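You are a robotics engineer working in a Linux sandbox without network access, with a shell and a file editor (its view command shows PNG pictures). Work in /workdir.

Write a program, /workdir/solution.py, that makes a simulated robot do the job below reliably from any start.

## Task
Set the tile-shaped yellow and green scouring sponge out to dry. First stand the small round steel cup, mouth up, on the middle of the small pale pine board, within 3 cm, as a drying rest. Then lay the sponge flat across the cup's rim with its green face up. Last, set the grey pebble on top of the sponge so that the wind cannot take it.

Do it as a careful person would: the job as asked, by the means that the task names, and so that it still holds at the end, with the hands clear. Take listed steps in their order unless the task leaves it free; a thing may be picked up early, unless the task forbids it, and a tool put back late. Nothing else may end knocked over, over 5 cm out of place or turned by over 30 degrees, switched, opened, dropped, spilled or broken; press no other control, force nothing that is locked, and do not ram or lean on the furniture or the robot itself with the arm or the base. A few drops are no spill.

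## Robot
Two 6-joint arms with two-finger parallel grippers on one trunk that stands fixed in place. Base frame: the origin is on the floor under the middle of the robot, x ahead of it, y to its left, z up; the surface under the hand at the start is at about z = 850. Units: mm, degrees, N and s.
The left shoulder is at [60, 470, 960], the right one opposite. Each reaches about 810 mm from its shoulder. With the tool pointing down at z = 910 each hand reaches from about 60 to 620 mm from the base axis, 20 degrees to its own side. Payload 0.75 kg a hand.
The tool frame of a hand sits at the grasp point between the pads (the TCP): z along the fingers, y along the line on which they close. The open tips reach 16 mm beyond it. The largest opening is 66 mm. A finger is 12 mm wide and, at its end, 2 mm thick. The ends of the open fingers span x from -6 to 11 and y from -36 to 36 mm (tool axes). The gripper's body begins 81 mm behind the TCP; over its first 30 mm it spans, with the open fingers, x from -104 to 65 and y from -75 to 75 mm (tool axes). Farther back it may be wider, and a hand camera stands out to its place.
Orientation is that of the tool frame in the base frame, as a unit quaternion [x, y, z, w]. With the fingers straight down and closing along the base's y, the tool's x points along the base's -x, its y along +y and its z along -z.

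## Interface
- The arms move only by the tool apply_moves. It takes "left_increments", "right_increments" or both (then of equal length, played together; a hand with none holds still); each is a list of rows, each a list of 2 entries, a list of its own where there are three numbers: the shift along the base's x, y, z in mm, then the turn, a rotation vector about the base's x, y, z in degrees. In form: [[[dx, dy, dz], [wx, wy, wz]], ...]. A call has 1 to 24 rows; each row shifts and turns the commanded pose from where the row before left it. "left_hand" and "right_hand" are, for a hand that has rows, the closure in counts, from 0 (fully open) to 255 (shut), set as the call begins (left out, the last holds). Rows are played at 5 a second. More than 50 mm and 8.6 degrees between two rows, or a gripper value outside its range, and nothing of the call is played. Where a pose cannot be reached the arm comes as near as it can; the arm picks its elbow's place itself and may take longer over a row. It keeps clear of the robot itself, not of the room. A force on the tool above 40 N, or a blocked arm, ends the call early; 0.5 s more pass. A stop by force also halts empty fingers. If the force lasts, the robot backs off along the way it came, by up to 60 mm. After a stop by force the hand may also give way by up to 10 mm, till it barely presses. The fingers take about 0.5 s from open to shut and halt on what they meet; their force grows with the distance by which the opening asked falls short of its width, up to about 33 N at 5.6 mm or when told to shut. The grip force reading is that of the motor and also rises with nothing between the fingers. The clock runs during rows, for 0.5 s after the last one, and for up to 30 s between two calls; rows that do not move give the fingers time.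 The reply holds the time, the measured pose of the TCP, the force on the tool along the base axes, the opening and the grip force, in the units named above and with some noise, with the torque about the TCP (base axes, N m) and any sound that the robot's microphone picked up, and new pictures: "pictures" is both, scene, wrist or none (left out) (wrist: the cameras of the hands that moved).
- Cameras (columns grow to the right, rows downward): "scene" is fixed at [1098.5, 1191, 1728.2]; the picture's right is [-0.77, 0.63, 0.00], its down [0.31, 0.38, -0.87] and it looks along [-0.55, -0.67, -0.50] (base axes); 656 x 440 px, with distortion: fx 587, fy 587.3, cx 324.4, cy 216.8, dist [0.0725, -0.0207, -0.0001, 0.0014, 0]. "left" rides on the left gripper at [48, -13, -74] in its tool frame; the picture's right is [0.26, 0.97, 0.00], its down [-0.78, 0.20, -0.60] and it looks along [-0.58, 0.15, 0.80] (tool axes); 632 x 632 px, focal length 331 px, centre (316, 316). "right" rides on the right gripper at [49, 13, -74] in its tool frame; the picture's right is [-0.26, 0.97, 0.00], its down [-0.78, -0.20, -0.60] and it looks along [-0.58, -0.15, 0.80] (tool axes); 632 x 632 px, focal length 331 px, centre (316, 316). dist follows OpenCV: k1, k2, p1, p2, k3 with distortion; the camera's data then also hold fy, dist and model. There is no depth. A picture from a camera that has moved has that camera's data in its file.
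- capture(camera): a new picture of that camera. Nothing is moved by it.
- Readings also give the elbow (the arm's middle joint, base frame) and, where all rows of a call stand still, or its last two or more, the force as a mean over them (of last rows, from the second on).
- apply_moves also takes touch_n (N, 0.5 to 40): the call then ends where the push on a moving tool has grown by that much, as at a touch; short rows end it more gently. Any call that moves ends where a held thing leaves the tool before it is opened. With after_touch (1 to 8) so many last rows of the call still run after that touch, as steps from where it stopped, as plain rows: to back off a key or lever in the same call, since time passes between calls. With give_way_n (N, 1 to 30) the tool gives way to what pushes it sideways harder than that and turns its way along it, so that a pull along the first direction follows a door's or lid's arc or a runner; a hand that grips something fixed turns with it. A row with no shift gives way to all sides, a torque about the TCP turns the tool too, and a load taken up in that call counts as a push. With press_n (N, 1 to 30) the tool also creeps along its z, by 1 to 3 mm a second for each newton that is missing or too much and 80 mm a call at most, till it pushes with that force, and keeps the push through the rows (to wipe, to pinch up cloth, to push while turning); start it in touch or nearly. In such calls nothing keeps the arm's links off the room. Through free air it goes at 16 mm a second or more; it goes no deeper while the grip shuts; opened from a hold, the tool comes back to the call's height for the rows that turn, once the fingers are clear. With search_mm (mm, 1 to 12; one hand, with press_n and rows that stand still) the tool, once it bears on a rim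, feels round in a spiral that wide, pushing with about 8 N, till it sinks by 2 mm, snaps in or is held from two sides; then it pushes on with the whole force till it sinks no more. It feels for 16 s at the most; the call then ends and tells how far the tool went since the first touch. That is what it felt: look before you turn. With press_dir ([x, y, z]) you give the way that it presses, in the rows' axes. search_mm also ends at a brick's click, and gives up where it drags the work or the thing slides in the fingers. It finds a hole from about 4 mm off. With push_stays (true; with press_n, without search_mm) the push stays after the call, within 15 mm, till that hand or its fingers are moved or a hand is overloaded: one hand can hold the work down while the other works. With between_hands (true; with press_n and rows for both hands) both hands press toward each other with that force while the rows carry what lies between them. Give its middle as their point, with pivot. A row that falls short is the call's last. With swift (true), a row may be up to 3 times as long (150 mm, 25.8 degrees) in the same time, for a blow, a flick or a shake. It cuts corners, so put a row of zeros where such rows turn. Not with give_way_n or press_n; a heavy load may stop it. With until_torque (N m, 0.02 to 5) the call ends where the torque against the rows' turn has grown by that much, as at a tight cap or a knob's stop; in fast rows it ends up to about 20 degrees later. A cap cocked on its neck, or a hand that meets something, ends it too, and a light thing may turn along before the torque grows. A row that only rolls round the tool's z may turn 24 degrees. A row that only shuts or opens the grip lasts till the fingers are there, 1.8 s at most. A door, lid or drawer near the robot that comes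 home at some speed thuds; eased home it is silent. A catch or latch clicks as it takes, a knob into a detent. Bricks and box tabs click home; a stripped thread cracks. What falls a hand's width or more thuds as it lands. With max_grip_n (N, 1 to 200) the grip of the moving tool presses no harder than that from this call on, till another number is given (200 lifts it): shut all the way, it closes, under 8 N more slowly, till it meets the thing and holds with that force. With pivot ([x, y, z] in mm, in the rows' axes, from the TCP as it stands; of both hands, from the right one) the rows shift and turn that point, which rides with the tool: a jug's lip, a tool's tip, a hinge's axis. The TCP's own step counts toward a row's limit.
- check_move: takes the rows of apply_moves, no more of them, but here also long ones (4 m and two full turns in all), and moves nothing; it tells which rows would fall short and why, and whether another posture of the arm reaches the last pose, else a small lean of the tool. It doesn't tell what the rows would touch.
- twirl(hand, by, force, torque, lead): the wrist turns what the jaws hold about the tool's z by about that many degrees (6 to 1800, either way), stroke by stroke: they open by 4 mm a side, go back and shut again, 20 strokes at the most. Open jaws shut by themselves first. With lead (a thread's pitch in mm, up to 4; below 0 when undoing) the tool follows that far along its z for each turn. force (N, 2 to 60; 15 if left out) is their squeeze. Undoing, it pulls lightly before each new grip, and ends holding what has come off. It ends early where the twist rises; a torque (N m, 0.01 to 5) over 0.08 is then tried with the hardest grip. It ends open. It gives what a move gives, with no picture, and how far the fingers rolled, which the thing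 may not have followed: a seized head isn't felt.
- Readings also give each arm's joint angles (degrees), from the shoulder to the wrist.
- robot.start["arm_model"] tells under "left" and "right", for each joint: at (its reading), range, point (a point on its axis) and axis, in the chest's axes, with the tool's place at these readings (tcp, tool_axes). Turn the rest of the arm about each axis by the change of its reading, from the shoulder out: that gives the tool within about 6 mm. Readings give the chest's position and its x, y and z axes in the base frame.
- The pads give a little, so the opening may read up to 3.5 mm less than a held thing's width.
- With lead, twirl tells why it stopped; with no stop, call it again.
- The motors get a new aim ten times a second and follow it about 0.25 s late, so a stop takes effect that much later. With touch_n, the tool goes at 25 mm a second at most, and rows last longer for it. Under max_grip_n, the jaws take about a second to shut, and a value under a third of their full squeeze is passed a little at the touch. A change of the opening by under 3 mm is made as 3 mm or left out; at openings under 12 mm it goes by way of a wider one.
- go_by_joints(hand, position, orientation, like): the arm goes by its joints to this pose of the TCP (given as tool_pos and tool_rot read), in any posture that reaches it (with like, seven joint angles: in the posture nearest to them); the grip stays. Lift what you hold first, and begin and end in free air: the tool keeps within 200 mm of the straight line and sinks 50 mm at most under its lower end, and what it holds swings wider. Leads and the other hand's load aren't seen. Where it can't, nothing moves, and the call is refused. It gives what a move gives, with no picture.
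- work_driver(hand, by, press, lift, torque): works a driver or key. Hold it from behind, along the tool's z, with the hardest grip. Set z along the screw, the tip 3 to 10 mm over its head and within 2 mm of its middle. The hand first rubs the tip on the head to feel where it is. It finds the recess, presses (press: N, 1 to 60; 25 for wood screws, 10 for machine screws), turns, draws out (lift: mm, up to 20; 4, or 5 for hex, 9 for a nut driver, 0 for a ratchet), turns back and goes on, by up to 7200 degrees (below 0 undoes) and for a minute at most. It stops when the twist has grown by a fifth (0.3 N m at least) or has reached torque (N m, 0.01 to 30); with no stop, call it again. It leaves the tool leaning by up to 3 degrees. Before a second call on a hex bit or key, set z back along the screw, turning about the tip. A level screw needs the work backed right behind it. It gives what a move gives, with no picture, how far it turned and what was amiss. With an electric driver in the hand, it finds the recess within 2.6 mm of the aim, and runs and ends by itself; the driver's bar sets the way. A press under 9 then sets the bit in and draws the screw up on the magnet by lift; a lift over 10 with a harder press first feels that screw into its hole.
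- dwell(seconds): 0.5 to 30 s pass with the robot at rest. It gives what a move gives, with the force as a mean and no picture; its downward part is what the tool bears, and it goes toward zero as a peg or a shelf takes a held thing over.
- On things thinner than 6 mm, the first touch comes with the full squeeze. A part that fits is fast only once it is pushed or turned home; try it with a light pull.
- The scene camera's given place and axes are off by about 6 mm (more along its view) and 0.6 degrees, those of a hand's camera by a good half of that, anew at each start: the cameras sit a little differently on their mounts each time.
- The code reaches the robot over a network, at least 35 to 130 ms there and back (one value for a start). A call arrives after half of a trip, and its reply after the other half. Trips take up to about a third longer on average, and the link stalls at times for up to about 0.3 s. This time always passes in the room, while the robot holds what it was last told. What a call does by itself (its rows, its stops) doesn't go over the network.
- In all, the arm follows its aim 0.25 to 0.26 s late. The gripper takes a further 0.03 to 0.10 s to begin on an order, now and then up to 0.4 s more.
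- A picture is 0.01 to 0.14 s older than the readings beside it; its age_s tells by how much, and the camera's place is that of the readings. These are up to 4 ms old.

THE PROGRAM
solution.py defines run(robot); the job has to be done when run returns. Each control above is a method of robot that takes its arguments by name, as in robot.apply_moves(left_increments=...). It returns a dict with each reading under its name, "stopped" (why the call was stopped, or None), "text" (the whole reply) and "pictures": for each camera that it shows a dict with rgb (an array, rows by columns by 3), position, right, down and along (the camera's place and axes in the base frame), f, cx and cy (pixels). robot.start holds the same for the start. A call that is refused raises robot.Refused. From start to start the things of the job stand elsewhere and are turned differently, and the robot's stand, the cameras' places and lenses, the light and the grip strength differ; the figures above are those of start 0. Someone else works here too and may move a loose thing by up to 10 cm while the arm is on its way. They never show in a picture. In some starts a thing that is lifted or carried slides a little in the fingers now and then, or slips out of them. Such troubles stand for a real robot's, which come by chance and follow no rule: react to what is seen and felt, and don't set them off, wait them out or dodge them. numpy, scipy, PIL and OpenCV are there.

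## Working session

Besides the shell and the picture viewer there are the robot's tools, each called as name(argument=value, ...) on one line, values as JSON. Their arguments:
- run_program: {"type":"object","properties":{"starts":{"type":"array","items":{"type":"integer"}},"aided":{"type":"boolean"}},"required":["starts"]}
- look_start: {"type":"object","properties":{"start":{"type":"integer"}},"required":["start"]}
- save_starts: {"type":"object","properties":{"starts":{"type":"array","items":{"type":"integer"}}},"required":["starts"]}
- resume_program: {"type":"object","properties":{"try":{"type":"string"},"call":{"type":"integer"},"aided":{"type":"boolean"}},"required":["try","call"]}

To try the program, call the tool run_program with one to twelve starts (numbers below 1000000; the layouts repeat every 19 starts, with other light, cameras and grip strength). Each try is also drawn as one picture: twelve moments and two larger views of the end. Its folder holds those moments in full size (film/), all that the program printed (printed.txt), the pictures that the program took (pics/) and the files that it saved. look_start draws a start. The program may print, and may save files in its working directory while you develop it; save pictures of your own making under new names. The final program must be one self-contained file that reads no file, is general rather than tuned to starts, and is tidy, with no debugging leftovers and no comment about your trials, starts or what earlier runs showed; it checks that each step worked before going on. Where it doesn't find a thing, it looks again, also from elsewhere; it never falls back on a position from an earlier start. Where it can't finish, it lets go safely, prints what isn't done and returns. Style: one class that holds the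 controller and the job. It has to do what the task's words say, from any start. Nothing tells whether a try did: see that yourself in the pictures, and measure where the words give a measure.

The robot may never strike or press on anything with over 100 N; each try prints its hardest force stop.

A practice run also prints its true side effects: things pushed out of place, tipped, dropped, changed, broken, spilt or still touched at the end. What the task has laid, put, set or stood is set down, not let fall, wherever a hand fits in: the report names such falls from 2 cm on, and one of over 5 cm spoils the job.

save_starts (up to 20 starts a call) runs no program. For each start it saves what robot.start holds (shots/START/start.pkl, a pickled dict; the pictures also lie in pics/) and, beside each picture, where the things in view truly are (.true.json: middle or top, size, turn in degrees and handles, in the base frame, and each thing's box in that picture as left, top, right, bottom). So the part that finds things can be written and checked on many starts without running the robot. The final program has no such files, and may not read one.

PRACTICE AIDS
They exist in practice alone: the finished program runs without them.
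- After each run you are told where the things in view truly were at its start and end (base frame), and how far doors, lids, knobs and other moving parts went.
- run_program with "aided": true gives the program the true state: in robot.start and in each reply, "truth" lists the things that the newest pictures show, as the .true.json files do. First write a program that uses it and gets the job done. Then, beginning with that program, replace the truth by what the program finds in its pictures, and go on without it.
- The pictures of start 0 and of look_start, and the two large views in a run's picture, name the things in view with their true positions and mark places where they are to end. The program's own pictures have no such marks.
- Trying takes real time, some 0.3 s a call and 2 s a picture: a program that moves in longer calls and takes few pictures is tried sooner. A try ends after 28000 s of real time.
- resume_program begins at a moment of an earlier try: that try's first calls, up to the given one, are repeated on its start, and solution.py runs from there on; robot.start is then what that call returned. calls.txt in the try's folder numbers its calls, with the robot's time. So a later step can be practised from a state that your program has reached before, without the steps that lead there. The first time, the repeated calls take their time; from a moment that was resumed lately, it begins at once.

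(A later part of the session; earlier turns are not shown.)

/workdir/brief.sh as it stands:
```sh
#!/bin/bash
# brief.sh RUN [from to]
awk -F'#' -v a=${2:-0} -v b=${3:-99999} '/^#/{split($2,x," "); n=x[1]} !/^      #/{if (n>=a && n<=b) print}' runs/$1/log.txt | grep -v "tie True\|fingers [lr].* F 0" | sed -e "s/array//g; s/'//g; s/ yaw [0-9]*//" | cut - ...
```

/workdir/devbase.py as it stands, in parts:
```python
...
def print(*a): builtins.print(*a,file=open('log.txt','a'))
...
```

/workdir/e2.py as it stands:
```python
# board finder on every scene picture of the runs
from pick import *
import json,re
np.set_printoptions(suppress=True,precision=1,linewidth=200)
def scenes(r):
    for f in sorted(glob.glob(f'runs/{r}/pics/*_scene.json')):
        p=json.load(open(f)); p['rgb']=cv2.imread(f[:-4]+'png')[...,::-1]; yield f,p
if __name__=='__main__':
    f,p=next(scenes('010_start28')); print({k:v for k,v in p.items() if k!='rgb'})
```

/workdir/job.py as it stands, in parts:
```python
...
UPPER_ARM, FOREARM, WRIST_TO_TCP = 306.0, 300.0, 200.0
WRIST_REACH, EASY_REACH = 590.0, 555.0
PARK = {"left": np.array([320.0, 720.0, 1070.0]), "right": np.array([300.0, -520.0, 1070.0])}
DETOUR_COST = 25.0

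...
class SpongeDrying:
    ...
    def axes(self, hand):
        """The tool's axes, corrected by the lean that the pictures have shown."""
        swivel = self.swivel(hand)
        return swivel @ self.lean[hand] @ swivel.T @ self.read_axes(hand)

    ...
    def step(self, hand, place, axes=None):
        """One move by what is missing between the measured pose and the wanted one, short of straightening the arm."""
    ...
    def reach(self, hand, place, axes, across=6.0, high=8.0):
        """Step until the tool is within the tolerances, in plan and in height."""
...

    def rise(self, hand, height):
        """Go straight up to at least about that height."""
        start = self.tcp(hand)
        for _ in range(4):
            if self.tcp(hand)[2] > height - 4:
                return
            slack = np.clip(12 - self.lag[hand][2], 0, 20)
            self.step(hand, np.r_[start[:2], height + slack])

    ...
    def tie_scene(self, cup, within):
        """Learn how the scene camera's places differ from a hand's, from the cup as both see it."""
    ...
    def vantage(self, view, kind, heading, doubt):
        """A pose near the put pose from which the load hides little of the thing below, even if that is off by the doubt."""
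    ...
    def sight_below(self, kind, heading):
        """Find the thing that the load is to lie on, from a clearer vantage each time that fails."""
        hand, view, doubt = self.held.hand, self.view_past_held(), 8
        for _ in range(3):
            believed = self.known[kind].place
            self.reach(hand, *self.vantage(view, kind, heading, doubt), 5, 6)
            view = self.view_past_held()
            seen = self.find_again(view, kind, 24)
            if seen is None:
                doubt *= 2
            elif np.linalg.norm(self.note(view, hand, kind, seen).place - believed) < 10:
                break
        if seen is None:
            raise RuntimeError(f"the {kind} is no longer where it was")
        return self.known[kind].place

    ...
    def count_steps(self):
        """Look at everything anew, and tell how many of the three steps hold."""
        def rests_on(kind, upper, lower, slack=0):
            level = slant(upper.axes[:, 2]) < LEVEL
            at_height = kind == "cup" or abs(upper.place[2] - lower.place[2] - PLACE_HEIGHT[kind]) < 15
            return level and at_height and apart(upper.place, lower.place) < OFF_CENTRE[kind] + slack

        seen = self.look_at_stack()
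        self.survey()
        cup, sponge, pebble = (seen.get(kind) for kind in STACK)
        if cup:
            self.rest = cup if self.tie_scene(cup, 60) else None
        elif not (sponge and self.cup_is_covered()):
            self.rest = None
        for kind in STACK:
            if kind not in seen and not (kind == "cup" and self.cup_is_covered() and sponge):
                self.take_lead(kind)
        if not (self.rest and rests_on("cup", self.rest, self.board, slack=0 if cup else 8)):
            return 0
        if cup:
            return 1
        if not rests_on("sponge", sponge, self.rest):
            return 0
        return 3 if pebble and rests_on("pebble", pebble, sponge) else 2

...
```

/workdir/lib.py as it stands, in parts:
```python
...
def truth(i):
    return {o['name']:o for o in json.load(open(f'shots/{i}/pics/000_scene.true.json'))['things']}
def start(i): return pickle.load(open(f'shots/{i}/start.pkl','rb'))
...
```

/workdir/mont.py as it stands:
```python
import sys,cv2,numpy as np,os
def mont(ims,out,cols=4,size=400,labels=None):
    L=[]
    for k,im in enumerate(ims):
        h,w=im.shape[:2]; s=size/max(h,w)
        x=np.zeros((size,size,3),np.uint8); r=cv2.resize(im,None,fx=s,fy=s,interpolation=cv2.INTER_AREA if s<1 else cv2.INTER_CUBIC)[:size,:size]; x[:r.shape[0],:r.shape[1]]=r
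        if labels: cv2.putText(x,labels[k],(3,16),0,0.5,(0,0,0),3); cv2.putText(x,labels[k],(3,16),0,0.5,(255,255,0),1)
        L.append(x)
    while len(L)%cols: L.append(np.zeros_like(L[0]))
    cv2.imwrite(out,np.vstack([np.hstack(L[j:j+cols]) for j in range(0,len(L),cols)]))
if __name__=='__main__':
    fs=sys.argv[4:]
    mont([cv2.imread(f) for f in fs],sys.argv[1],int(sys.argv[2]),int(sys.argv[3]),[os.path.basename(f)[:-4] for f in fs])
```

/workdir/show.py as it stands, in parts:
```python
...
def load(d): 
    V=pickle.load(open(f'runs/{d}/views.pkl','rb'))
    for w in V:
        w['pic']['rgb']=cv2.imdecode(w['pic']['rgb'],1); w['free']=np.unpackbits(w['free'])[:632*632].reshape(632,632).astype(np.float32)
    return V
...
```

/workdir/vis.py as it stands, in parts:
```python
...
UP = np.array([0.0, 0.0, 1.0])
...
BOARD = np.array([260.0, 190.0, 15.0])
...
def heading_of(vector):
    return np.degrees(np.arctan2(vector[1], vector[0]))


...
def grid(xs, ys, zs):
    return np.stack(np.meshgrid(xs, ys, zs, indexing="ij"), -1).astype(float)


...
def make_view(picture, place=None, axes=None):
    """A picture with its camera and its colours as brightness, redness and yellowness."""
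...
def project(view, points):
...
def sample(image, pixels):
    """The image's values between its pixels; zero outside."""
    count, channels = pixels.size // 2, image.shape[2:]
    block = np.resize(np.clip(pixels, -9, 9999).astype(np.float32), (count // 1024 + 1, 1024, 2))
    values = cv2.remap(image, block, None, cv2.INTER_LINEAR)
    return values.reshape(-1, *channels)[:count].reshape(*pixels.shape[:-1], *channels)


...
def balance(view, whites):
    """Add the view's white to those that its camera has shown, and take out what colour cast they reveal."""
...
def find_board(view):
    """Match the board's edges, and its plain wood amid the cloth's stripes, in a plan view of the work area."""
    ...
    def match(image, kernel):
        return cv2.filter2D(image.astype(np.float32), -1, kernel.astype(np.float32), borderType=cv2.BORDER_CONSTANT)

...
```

```bash
cd /workdir && python - <<'EOF'
s=open('job.py').read()
def rep(a,b):
    global s
    assert s.count(a)==1,a
    s=s.replace(a,b)
rep('''    def rise(self, hand, height):''','''    def glide(self, hand, place, axes, across, high):
        """Reach a pose by a way that does not dip: the first step aims high, as the tool sags where a joint turns back."""
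        self.step(hand, place + UP * np.clip(SAG - self.lag[hand][2], 0, SAG), axes)
        self.reach(hand, place, axes, across, high)

    def rise(self, hand, height):''')
rep('''WRIST_REACH, EASY_REACH = 590.0, 555.0
''','''WRIST_REACH, EASY_REACH = 590.0, 555.0
SAG = 20.0
''')
rep("self.reach(hand, *self.vantage(view, kind, heading, doubt), 5, 6)","self.glide(hand, *self.vantage(view, kind, heading, doubt), 5, 6)")
rep('''        if cup:
            self.rest = cup if self.tie_scene(cup, 60) else None
''','''        if cup:
            self.tie_scene(cup, 60)
            self.rest = cup
''')
rep('''if not rests_on("sponge", sponge, self.rest):''','''if not rests_on("sponge", sponge, self.rest, slack=4 if pebble else 0):''')
open('job.py','w').write(s)
EOF
python - <<'EOF'
# dips in sideways moves while something is held, over the recent logs
import re,glob,numpy as np
for d in sorted(glob.glob('/workdir/runs/02[245]*')):
    L=open(d+'/log.txt').read().splitlines(); prev={}; out=[]
    for l in L:
        m=re.match(r'\s+#(\d+) (\w) by \[(.*?)\] at \[(.*?)\] lag \[(.*?)\] w ([\d.]+) reach (\d+)',l)
        if not m: continue
        by,at=np.array(m[3].split(),float),np.array(m[4].split(),float); p=prev.get(m[2]); prev[m[2]]=at
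        if p is not None and float(m[6])<60 and np.hypot(*by[:2])>3:
            dip=p[2]+min(by[2],0)-at[2]
            if dip>10: out.append(f"#{m[1]} w{float(m[6]):.0f} xy{np.hypot(*by[:2]):.0f} dip{dip:.0f} z{at[2]:.0f}")
    print(d[14:],*out,sep=' | ')
EOF
```

```text
022_start110 | #200 w48 xy24 dip20 z963
022_start112 | #193 w49 xy29 dip21 z952
022_start116 | #131 w48 xy25 dip23 z958
022_start121
022_start122 | #140 w48 xy26 dip27 z957
022_start123
022_start124 | #128 w48 xy30 dip24 z952
022_start125 | #122 w49 xy26 dip23 z956
024_start1004 | #156 w45 xy26 dip23 z960
025_start1004
025_start111 | #134 w48 xy30 dip22 z956
025_start130 | #173 w48 xy30 dip10 z970
025_start131 | #193 w48 xy30 dip23 z950 | #375 w48 xy25 dip21 z951
025_start132
025_start134
025_start142 | #193 w48 xy10 dip19 z954
025_start149 | #170 w47 xy31 dip21 z957
```

```bash
cat /tmp/bash_jobs.1000/0a8239056054/stdout /tmp/bash_jobs.1000/0a8239056054/stderr
```

```text
shots 160 old true pct0,2,5,10,50 [0.49 0.54 0.58 0.6  0.68] false 50,90,100 [0.34 0.41 0.56] beaten 0 low []
shots 160 new true pct0,2,5,10,50 [0.49 0.54 0.58 0.6  0.68] false 50,90,100 [0.34 0.41 0.56] beaten 0 low []
shots 160 peb true pct0,2,5,10,50 [0.26 0.34 0.38 0.41 0.51] false 50,90,100 [0.33 0.46 0.74] beaten 15 low [(0, 0.26), (47, 0.31), (258, 0.28)]
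onboard 65 old true pct0,2,5,10,50 [0.18 0.29 0.62 0.75 0.82] false 50,90,100 [0.33 0.4  0.43] beaten 2 low [('025_start132', 0.18), ('025_start134', 0.19)]
onboard 65 new true pct0,2,5,10,50 [0.61 0.65 0.75 0.76 0.82] false 50,90,100 [0.34 0.4  0.43] beaten 0 low []
board err [ 11.25  21.59 293.11] score [0.62 0.8  0.93] [(5, array([32.25,  0.89])), (230, array([293.11,   0.62])), (233, array([35.65,  0.92]))]
sponge err [12.03 24.05 46.58] score [0.52 0.78 1.  ] [(11, array([41.67,  1.  ])), (31, array([33.01,  1.  ])), (72, array([34.98,  1.  ])), (91, array([32.82,  1.  ])), (98, array([46.58,  1.  ])), (233, array([45.79,  0.76])), (247, array([34.25,  1.  ]))]
board colour [[4.93 4.98 5.15 5.38 5.48]
 [0.04 0.07 0.13 0.18 0.19]
 [0.2  0.25 0.38 0.45 0.48]]
brightest [57, 40, 51, 44, 66, 221, 238, 43, 25, 248] darkest [244, 93, 53, 86, 246, 89, 31, 216]

real	9m45.722s
user	18m32.096s
sys	0m7.100s
```

```bash
cd /workdir && python - <<'EOF'
from lib import *
from vis import *
ims=[]
for i in (230,233):
    p=start(i)['pictures']['scene']; v=make_view(p); balance(v,[]); b=find_board(v); im=p['rgb'][...,::-1].copy()
    C=b.place+np.array([[1,1,0],[1,-1,0],[-1,-1,0],[-1,1,0]])*BOARD/2@b.axes.T
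    cv2.polylines(im,[project(v,C).round().astype(np.int32)],True,(255,0,255),1); ims.append(im); print(b.place,b.score,truth(i)['pine board']['centre'],p['position'])
cv2.imwrite('pics/a.png',np.hstack(ims))
EOF
```

```text
[422.5 175.  865. ] 0.6242234 [448.0, -117.0, 857.0] [ 362.2 -401.3 1822. ]
[405.  -42.5 865. ] 0.918113 [396.0, -77.0, 857.0] [1154.2  967.3 1751.3]
```

View /workdir/pics/a.png

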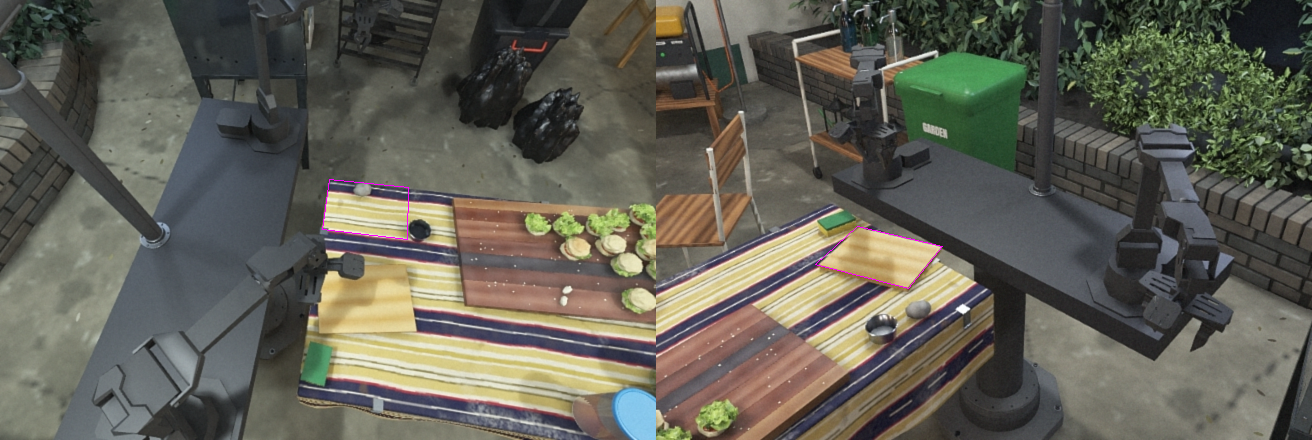

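```bash
cd /workdir && cat vis.py job.py devtail.py > solution.py && python -c "import solution"
```

```text
(no output)
```

run_program(starts=[132,134,131,230,233,57,40,221,238,244,246,258], aided=true)

```text
start 132: the program ran to its end; ended at 302 s after 196 calls; force stops 0; side effects: none; picture: runs/029_start132/film.png
truly, at the start (base frame, mm): pastry ring middle [655.0, 116.0, 865.0], turned 104.0 degrees; pine board middle [476.0, -87.0, 857.0], turned -67.0 degrees; scouring sponge middle [345.0, -328.0, 865.0]; cloth weight middle [327.0, 179.0, 867.0], turned 16.0 degrees
truly, at the end (base frame, mm): pastry ring middle [478.0, -84.0, 880.0], turned 97.0 degrees; pine board middle [476.0, -87.0, 857.0], turned -67.0 degrees; scouring sponge middle [474.0, -83.0, 911.0]; cloth weight middle [474.0, -82.0, 942.0], turned -53.0 degrees
Mishap: the cup is no longer where it was
Mishap: the pebble slipped out of the fingers
Done: the cup stands on the board, the sponge lies across it and the pebble on top.

start 134: the program ran to its end; ended at 249 s after 166 calls; force stops 0; side effects: none; picture: runs/029_start134/film.png
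truly, at the start (base frame, mm): pastry ring middle [677.0, 215.0, 865.0], turned -144.0 degrees; pine board middle [553.0, -38.0, 857.0], turned 96.0 degrees; scouring sponge middle [408.0, -333.0, 865.0]; cloth weight middle [490.0, 232.0, 867.0], turned -108.0 degrees
truly, at the end (base frame, mm): pastry ring middle [551.0, -27.0, 880.0], turned -97.0 degrees; pine board middle [553.0, -38.0, 857.0], turned 96.0 degrees; scouring sponge middle [549.0, -28.0, 911.0]; cloth weight middle [551.0, -30.0, 942.0], turned -51.0 degrees
Mishap: the cup is no longer where it was
Done: the cup stands on the board, the sponge lies across it and the pebble on top.

start 131: the program ran to its end; ended at 231 s after 152 calls; force stops 0; side effects: none; picture: runs/029_start131/film.png
truly, at the start (base frame, mm): pastry ring middle [571.0, 215.0, 865.0], turned -27.0 degrees; pine board middle [572.0, -41.0, 857.0], turned 116.0 degrees; scouring sponge middle [505.0, -241.0, 865.0]; cloth weight middle [434.0, 167.0, 867.0], turned -24.0 degrees
truly, at the end (base frame, mm): pastry ring middle [567.0, -33.0, 880.0], turned -12.0 degrees; pine board middle [572.0, -41.0, 857.0], turned 116.0 degrees; scouring sponge middle [561.0, -28.0, 911.0]; cloth weight middle [566.0, -33.0, 942.0], turned -65.0 degrees
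Mishap: the cup is no longer where it was
Done: the cup stands on the board, the sponge lies across it and the pebble on top.

start 230: the program ran to its end; ended at 242 s after 168 calls; force stops 0; side effects: none; picture: runs/029_start230/film.png
truly, at the start (base frame, mm): pastry ring middle [597.0, 109.0, 865.0], turned -150.0 degrees; pine board middle [448.0, -117.0, 857.0], turned -81.0 degrees; scouring sponge middle [340.0, -303.0, 865.0]; cloth weight middle [415.0, 239.0, 867.0], turned 23.0 degrees
truly, at the end (base frame, mm): pastry ring middle [423.0, -108.0, 880.0], turned -147.0 degrees; pine board middle [448.0, -117.0, 857.0], turned -81.0 degrees; scouring sponge middle [424.0, -106.0, 911.0]; cloth weight middle [423.0, -109.0, 942.0], turned -66.0 degrees
Mishap: the cup is no longer where it was
Done: the cup stands on the board, the sponge lies across it and the pebble on top.

start 233: the program ran to its end; ended at 219 s after 155 calls; force stops 0; side effects: none; picture: runs/029_start233/film.png
truly, at the start (base frame, mm): pastry ring middle [580.0, 144.0, 865.0], turned -35.0 degrees; pine board middle [396.0, -77.0, 857.0], turned -161.0 degrees; scouring sponge middle [377.0, -293.0, 865.0]; cloth weight middle [481.0, 155.0, 867.0], turned 143.0 degrees
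truly, at the end (base frame, mm): pastry ring middle [395.0, -70.0, 880.0], turned -55.0 degrees; pine board middle [396.0, -77.0, 857.0], turned -161.0 degrees; scouring sponge middle [390.0, -69.0, 911.0]; cloth weight middle [389.0, -69.0, 942.0], turned 119.0 degrees
Done: the cup stands on the board, the sponge lies across it and the pebble on top.

start 57: the program ran to its end; ended at 268 s after 173 calls; force stops 0; side effects: none; picture: runs/029_start57/film.png
truly, at the start (base frame, mm): pastry ring middle [557.0, 279.0, 865.0], turned -51.0 degrees; pine board middle [541.0, 7.0, 857.0], turned -96.0 degrees; scouring sponge middle [528.0, -211.0, 865.0]; cloth weight middle [379.0, 233.0, 867.0], turned 81.0 degrees
truly, at the end (base frame, mm): pastry ring middle [528.0, 5.0, 880.0], turned -66.0 degrees; pine board middle [541.0, 7.0, 857.0], turned -96.0 degrees; scouring sponge middle [527.0, 2.0, 911.0]; cloth weight middle [524.0, 6.0, 942.0], turned 129.0 degrees
Mishap: the cup is no longer where it was
Mishap: the pebble slipped out of the fingers
Done: the cup stands on the board, the sponge lies across it and the pebble on top.

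start 40: the program ran to its end; ended at 254 s after 167 calls; force stops 0; side effects: none; picture: runs/029_start40/film.png
truly, at the start (base frame, mm): pastry ring middle [597.0, 109.0, 865.0], turned -150.0 degrees; pine board middle [448.0, -117.0, 857.0], turned -81.0 degrees; scouring sponge middle [340.0, -303.0, 865.0]; cloth weight middle [415.0, 239.0, 867.0], turned 23.0 degrees
truly, at the end (base frame, mm): pastry ring middle [447.0, -109.0, 880.0], turned 138.0 degrees; pine board middle [448.0, -117.0, 857.0], turned -81.0 degrees; scouring sponge middle [447.0, -108.0, 911.0]; cloth weight middle [444.0, -114.0, 942.0], turned -62.0 degrees
Mishap: the cup is no longer where it was
Done: the cup stands on the board, the sponge lies across it and the pebble on top.

start 221: the program ran to its end; ended at 368 s after 247 calls; force stops 0; side effects: none; picture: runs/029_start221/film.png
truly, at the start (base frame, mm): pastry ring middle [494.0, 161.0, 865.0], turned 138.0 degrees; pine board middle [598.0, -107.0, 857.0], turned -98.0 degrees; scouring sponge middle [595.0, -288.0, 865.0]; cloth weight middle [391.0, 250.0, 867.0], turned -156.0 degrees
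truly, at the end (base frame, mm): pastry ring middle [586.0, -108.0, 880.0], turned 97.0 degrees; pine board middle [598.0, -107.0, 857.0], turned -98.0 degrees; scouring sponge middle [584.0, -109.0, 911.0]; cloth weight middle [587.0, -107.0, 942.0], turned 29.0 degrees
Mishap: the cup is no longer where it was
Done: the cup stands on the board, the sponge lies across it and the pebble on top.

start 238: the program ran to its end; ended at 223 s after 151 calls; force stops 0; side effects: none; picture: runs/029_start238/film.png
truly, at the start (base frame, mm): pastry ring middle [547.0, 239.0, 865.0], turned 16.0 degrees; pine board middle [525.0, -42.0, 857.0], turned -144.0 degrees; scouring sponge middle [521.0, -346.0, 865.0]; cloth weight middle [378.0, 167.0, 867.0], turned -15.0 degrees
truly, at the end (base frame, mm): pastry ring middle [527.0, -39.0, 880.0], turned 32.0 degrees; pine board middle [525.0, -42.0, 857.0], turned -144.0 degrees; scouring sponge middle [523.0, -37.0, 911.0]; cloth weight middle [529.0, -41.0, 942.0], turned -40.0 degrees
Done: the cup stands on the board, the sponge lies across it and the pebble on top.

start 244: the program ran to its end; ended at 243 s after 158 calls; force stops 0; side effects: none; picture: runs/029_start244/film.png
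truly, at the start (base frame, mm): pastry ring middle [617.0, 218.0, 865.0], turned 111.0 degrees; pine board middle [531.0, -28.0, 857.0], turned 50.0 degrees; scouring sponge middle [491.0, -253.0, 865.0]; cloth weight middle [327.0, 194.0, 867.0], turned -127.0 degrees
truly, at the end (base frame, mm): pastry ring middle [521.0, -18.0, 880.0], turned 73.0 degrees; pine board middle [531.0, -28.0, 857.0], turned 50.0 degrees; scouring sponge middle [519.0, -15.0, 911.0]; cloth weight middle [523.0, -16.0, 942.0], turned -59.0 degrees
Mishap: the pebble is no longer where it was
Done: the cup stands on the board, the sponge lies across it and the pebble on top.

start 246: the program ran to its end; ended at 762 s after 426 calls; force stops 0; side effects: table weight on the floor; table weight was dropped, not set down; picture: runs/029_start246/film.png
truly, at the start (base frame, mm): pastry ring middle [655.0, 116.0, 865.0], turned 104.0 degrees; pine board middle [476.0, -87.0, 857.0], turned -67.0 degrees; scouring sponge middle [345.0, -328.0, 865.0]; cloth weight middle [327.0, 179.0, 867.0], turned 16.0 degrees
truly, at the end (base frame, mm): pastry ring middle [466.0, -83.0, 880.0], turned 90.0 degrees; pine board middle [476.0, -87.0, 857.0], turned -67.0 degrees; scouring sponge middle [463.0, -82.0, 911.0]
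Mishap: the pebble slipped out of the fingers
Mishap: the pebble is not to be found
Mishap: the pebble is not to be found
Mishap: the pebble is not to be found
Mishap: the pebble is not to be found
Mishap: the pebble is not to be found
Mishap: the pebble is not to be found
Mishap: the pebble is not to be found
Mishap: the pebble is not to be found
Mishap: the pebble is not to be found
Not done: the pebble does not lie on the sponge

start 258: the program ran to its end; ended at 244 s after 164 calls; force stops 0; side effects: none; picture: runs/029_start258/film.png
truly, at the start (base frame, mm): pastry ring middle [539.0, 247.0, 865.0], turned -161.0 degrees; pine board middle [433.0, -62.0, 857.0], turned 0.0 degrees; scouring sponge middle [566.0, -279.0, 865.0]; cloth weight middle [392.0, 250.0, 867.0], turned 91.0 degrees
truly, at the end (base frame, mm): pastry ring middle [432.0, -47.0, 880.0], turned 158.0 degrees; pine board middle [433.0, -62.0, 857.0], turned 0.0 degrees; scouring sponge middle [428.0, -42.0, 911.0]; cloth weight middle [430.0, -38.0, 942.0], turned 123.0 degrees
Done: the cup stands on the board, the sponge lies across it and the pebble on top.
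```

```bash
cd /workdir; L=runs/029_start246/log.txt; n=$(grep -n "PLAN.*pebble" $L | head -1 | cut -d: -f1); tail -n +$n $L | sed -e "s/array//g; s/'//g; s/TEXT.*stopped in/STOP/; s/(the readings.*//" | cut -c1-150 | head -36; echo ==230; W=190 ./brief.sh 029_start230 | grep -v "lowered\|fingers" | head -24; grep "tie" runs/029_start230/log.txt; for d in runs/029*; do grep -A2 "TROUBLE.*cup is no" $d/log.txt | grep -o "TRUE cup-board \[[^]]*\]" | head -1 | tr '\n' ' '; grep -o "TRUE cup-board \[[^]]*\]" $d/log.txt | head -1; done
```

```text
#99 t=142.1 PLAN {cost: 11.3, kind: pebble, hand: left, tilt: 45, side: 0, take: 0.0, put: -53.5, spot: None}
      #100 l by [ -17.9 -517.9  -62. ] at [ 300.2  206.7 1008. ] lag [  1.6   0.6 -11.9] w 66.0 reach 446 F 15
      #101 l by [  2.5  -3.3 -15.5] at [304.8 200.7 992.3] lag [ -0.5   3.3 -11.7] w 66.0 reach 435 F 10
#102 search pebble [324.7 176.4 861.7] sc 1.00 slant 0.0 yaw 11 -true [-2.3 -2.6 -5.8]
#102 t=151.0 PLAN {cost: 12.3, kind: pebble, hand: left, tilt: 45, side: 0, take: 11.4, put: -53.5, spot: None}
      #103 l by [ -7.  -29.7 -35.1] at [296.6 174.1 955.9] lag [  0.6   0.1 -10.4] w 66.0 reach 383 F 13
#104 follow pebble [328.6 180.6 863.7] sc 0.99 slant 0.7 yaw 13 -true [ 1.6  1.6 -3.8]
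      #105 l by [ 29.6   6.  -28.8] at [325.4 176.9 932. ] lag [  1.4   3.3 -15.3] w 66.0 reach 360 F 7
#106 follow pebble [329.6 181.2 867.4] sc 0.79 slant 0.7 yaw 17 -true [ 2.6  2.2 -0.1]
      #107 l by [  1.7   3.8 -10.4] at [328.  181.1 922.3] lag [  0.6   2.9 -16. ] w 66.0 reach 357 F 5
      #108 l by [-0.9 -0.4 -6. ] at [328.3 181.5 915.6] lag [ -0.6   2.1 -15.3] w 66.0 reach 355 F 6
      #109 l by [-1.2 -0.8 -4. ] at [327.3 180.6 911. ] lag [ -0.7   2.2 -14.7] w 66.0 reach 355 F 5
      #110 l by [-0.2  0.1 -2.1] at [326.7 180.4 909.6] lag [ -0.3   2.4 -15.4] w 66.0 reach 354 F 6
#110 lowered, over goal [-0.4 -0.3  0.7]
#111 follow pebble [329.2 179.5 867.8] sc 0.94 slant 0.6 yaw 15 -true [2.2 0.5 0.3]
      #112 l by [  0.1  -1.4 -16.3] at [326.8 179.6 893.5] lag [ -0.3   1.9 -15.7] w 66.0 reach 352 F 7
      #113 l by [-0.  -0.6 -9.1] at [327.5 178.6 884.1] lag [ -1.    2.3 -15.3] w 66.0 reach 349 F 7
      #114 l by [-0.7  0.4 -4.9] at [326.  179.2 878.9] lag [ -0.3   2.1 -15. ] w 66.0 reach 349 F 4
      #115 l by [ 0.8 -0.2 -4. ] at [326.2 179.3 874.8] lag [  0.3   1.8 -14.9] w 66.0 reach 349 F 5
      #116 l by [ 0.6 -0.3 -1.5] at [326.4 179.6 872.8] lag [  0.7   1.3 -14.4] w 66.0 reach 349 F 6
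#116 lowered, over goal [-0.4  0.6 -0.5]
#118 fingers left 47.5 F 23.6
   STOP row 6 (left hand): the held thing left the tool; the commanded pose is now the measured one
#119 TROUBLE RuntimeError: the pebble slipped out of the fingers
#120 fingers left 29.8 F 0.0
      #121 l by [ 0.  0. 57.] at [324.3 181.6 964. ] lag [ 0.8 -0.7  9.4] w 29.8 reach 374 F 9
      #122 l by [ 0.   0.  19.4] at [324.8 181.1 983.6] lag [ 0.3 -0.2  9.2] w 29.8 reach 382 F 9
      #123 l by [ -4.8 538.9 101.4] at [ 320.1  715.7 1094.9] lag [ 0.2  4.1 -0.7] w 29.8 reach 482 F 16
      #124 l by [ -0.1   4.3 -24.9] at [ 319.6  722.1 1075. ] lag [ 0.6  2.  -5.7] w 29.8 reach 481 F 8
#125 fingers left 65.8 F 0.0
      #126 r by [133.3 405.9 -31.5] at [ 433.9 -116.9 1044.4] lag [-5.7  5.4  0.1] w 65.8 reach 551 F 21
#127 follow sponge [464.  -75.6 925.2] sc 1.00 slant 1.4 yaw 45 -true [ 1.2  6.4 -0.6]
      #128 r by [-133.9 -403.1   40.6] at [ 304.9 -517.5 1085.7] lag [-10.6   2.9  -0.6] w 65.8 reach 405 F 10
      #129 r by [ -4.9  -2.5 -15.7] at [ 298.3 -518.9 1071.3] lag [-8.9  1.8 -1.9] w 65.8 reach 389 F 15
#130 STEPS 2 board [471.4 -78.3 865. ] {cup: ([461., -78., 897.]), sponge: ([464., -76., 925.]), pebble: ([328., 182., 868.])} shift [-8.6 -8.3  0. ] 
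   TRUE cup-board [-10.    4.   30.5] sponge-cup [-3.2  1.  30.2] pebble-sponge [-215.8  358.  -908.2]
==230
#4 STEPS 0 board [ 420. -115.  865.] {cup: ([585., 112., 881.]), sponge: ([ 330., -298.,  880.]), pebble: ([405., 244., 868.])} shift [0. 0. 0.] cup-board None
   TRUE cup-board [149.  226.   15.5] sponge-cup [-257.  -412.    -0.5] pebble-sponge [ 75.  542.  -12.5]
#4 t=5.5 PLAN {cost: 5.0, kind: cup, hand: left, tilt: 40, side: -1, take: -34.3, put: -78.4, spot: None}
#7 search cup [595.9 108.5 886. ] sc 0.76 slant 2.6 -true [-1.1 -0.5  5.5]
#7 t=15.8 PLAN {cost: 6.7, kind: cup, hand: left, tilt: 45, side: -1, take: -53.7, put: -77.4, spot: None}
#10 follow cup NONE
#10 search cup NONE
#10 TROUBLE RuntimeError: the cup is no longer where it was
#16 STEPS 0 board [ 436.1 -117.8  865. ] {cup: ([549.,  46., 881.]), sponge: ([ 346., -301.,  880.]), pebble: ([421., 241., 868.])} shift [16.1 -2.8  0. ] cup-board None
   TRUE cup-board [ 92.  162.   15.5] sponge-cup [-200.  -348.    -0.5] pebble-sponge [ 75.  542.  -12.5]
#16 t=30.9 PLAN {cost: 6.9, kind: cup, hand: left, tilt: 45, side: 1, take: -61.0, put: -37.4, spot: None}
#18 search cup [546.5  46.7 884.8] sc 0.97 slant 5.0 -true [6.5 1.7 4.3]
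#18 t=41.0 PLAN {cost: 6.8, kind: cup, hand: left, tilt: 45, side: 1, take: -61.9, put: -58.4, spot: None}
#21 follow cup [535.6  39.8 878.4] sc 0.82 slant 0.4 -true [-4.4 -5.2 -2.1]
#25 follow cup [536.3  39.2 876.9] sc 0.71 slant 0.4 -true [-3.7 -5.8 -3.6]
#31 follow cup [535.5  38.5 876.7] sc 0.85 slant 0.5 -true [-4.5 -6.5 -3.8]
#63 follow cup [ 413.1 -118.8  888.3] sc 0.96 slant 0.2 -true [ -9.9 -10.8  -7.2]
#66 STEPS 1 board [ 419.9 -130.5  865. ] {sponge: ([ 330., -313.,  880.]), pebble: ([405., 228., 868.]), cup: ([ 413., -119.,  888.])} shift [ -0.1 -15.5   0. ] cup-board [-6.8 11.7 23.3]
   TRUE cup-board [-25.    9.   30.5] sponge-cup [ -83.  -195.   -15.5] pebble-sponge [ 75.  542.  -12.5]
#66 t=105.9 PLAN {cost: 2.9, kind: sponge, hand: right, tilt: 30, side: 0, take: 83.8, put: 44.9, spot: None}
#69 search sponge [ 327.9 -307.6  875.2] sc 1.00 slant 8.2 -true [-12.1  -4.6  -4.8]
#69 t=113.4 PLAN {cost: 2.7, kind: sponge, hand: right, tilt: 30, side: 0, take: 80.9, put: 44.9, spot: None}
#72 follow sponge [ 351.3 -297.7  886.5] sc 1.00 slant 3.2 -true [11.3  5.3  6.5]
#74 follow sponge [ 346.2 -299.1  886.1] sc 1.00 slant 0.1 -true [6.2 3.9 6.1]
#7 tie True [16.1 -2.8  0. ]
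#18 tie True [ 5.3 -7.8  0. ]
#39 tie True [ 3.2 -9.8  0. ]
#66 tie True [ -0.1 -15.5   0. ]
TRUE cup-board [ -1.  256.   15.5]
TRUE cup-board [179.  203.   15.5]
TRUE cup-board [124.  253.   15.5]
TRUE cup-board [-104.   268.    15.5]
TRUE cup-board [149.  226.   15.5]
TRUE cup-board [184.  221.   15.5]
TRUE cup-board [ 22.  281.   15.5]
TRUE cup-board [ 86.  246.   15.5]
TRUE cup-board [179.  203.   15.5]
TRUE cup-board [106.  309.   15.5]
TRUE cup-board [149.  226.   15.5]
TRUE cup-board [ 16.  272.   15.5]
```

View /workdir/runs/029_start246/film.png

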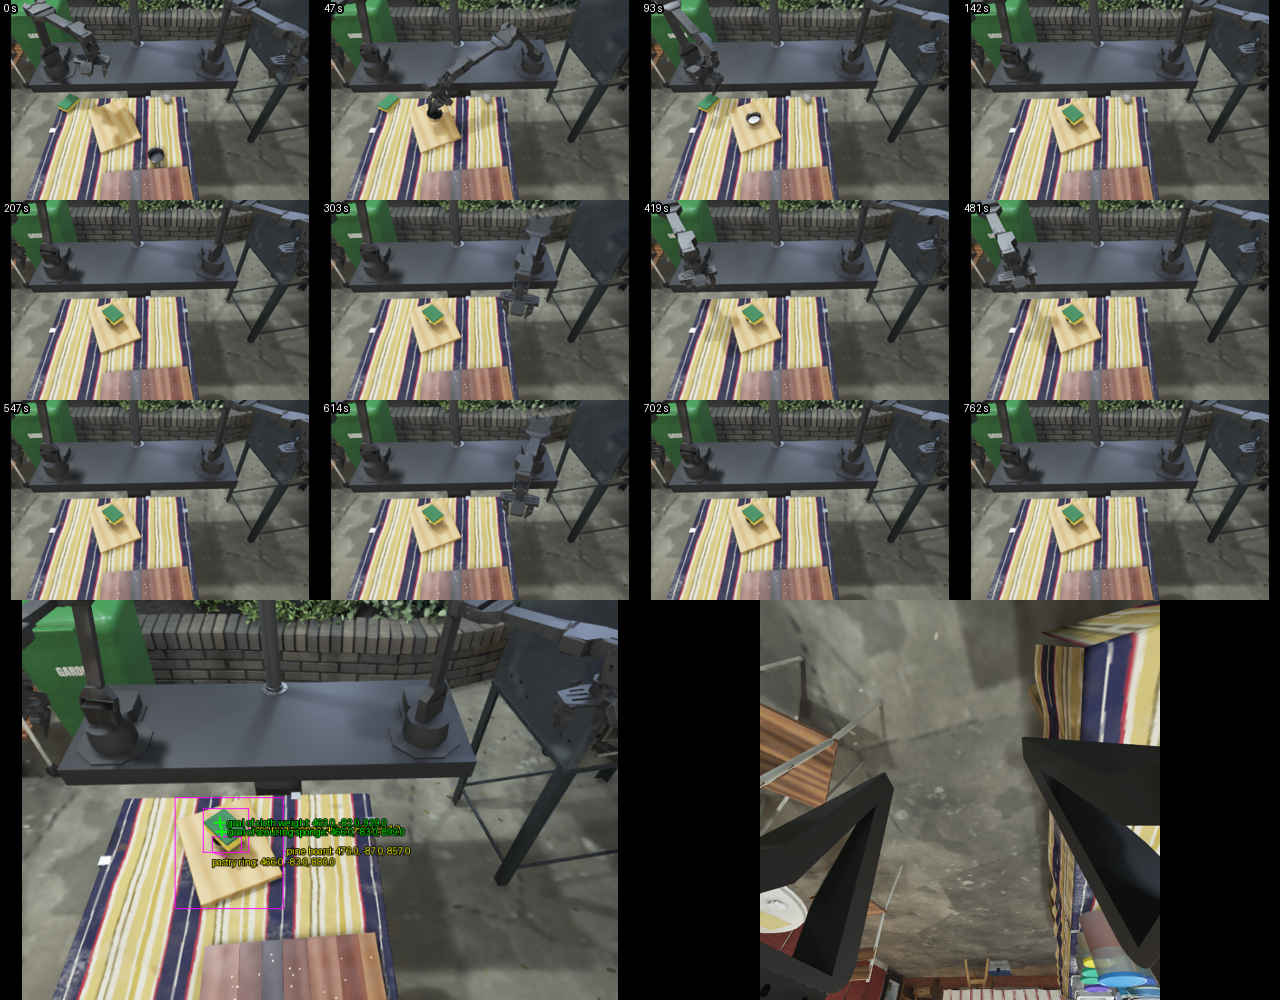

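```bash
cd /workdir && cat > c4.py <<'EOF'
import glob,cv2,numpy as np,json,sys
from vis import *
ims=[]
for f in sorted(glob.glob('runs/029_start230/pics/*scene.png'))[1:4:2]:
    c=json.load(open(f[:-4]+'.json')); im=cv2.imread(f); c['rgb']=im[...,::-1].copy(); v=make_view(c); balance(v,[]); b=find_board(v); print(b.place,b.score,heading_of(b.axes[:,0]))
    P=project(v,grid(np.arange(250,680,.8),np.arange(-300,60,.8),[865])[:,:,0]); o=sample(im,P).copy()
    C=b.place+np.array([[1,1,0],[1,-1,0],[-1,-1,0],[-1,1,0]])*BOARD/2@b.axes.T
    if not ims: ims.append(o.copy())
    cv2.polylines(o,[((C[:,:2]-[250,-300])/.8)[:,::-1].round().astype(np.int32)],True,(255,0,255),1); ims.append(o)
cv2.imwrite('pics/a.png',np.hstack(ims))
EOF
python c4.py; cat b4.py | head -30
```

```text
[ 420. -115.  865.] 0.6959773 1.5000000000000002
[ 420. -115.  865.] 0.69821537 1.5000000000000002
from e2 import *
from vis import *
from b2 import box_err
from multiprocessing import Pool
cv2.setNumThreads(1)
def one(r):
    out=[]
    for f,p in scenes(r):
        v=make_view(p); b=find_board(v)
        t=f[:-4]+'true.json'; e=None
        if os.path.exists(t):
            o=[o for o in json.load(open(t))['things'] if o['name']=='pine board']
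            if o and b: e=box_err(v,b,o[0])
        out.append((*(b.place[:2] if b else (0,0)),heading_of(b.axes[:,0]) if b else 0,b.score if b else 0))
    return r,np.array(out)
if __name__=='__main__':
    for r,o in Pool(2).map(one,runs('009,010')):
        m=np.median(o[:,:2],0); print(r,len(o),'dev',np.linalg.norm(o[:,:2]-m,axis=1).round().astype(int).tolist(),'minscore',o[:,3].min().round(2))
```

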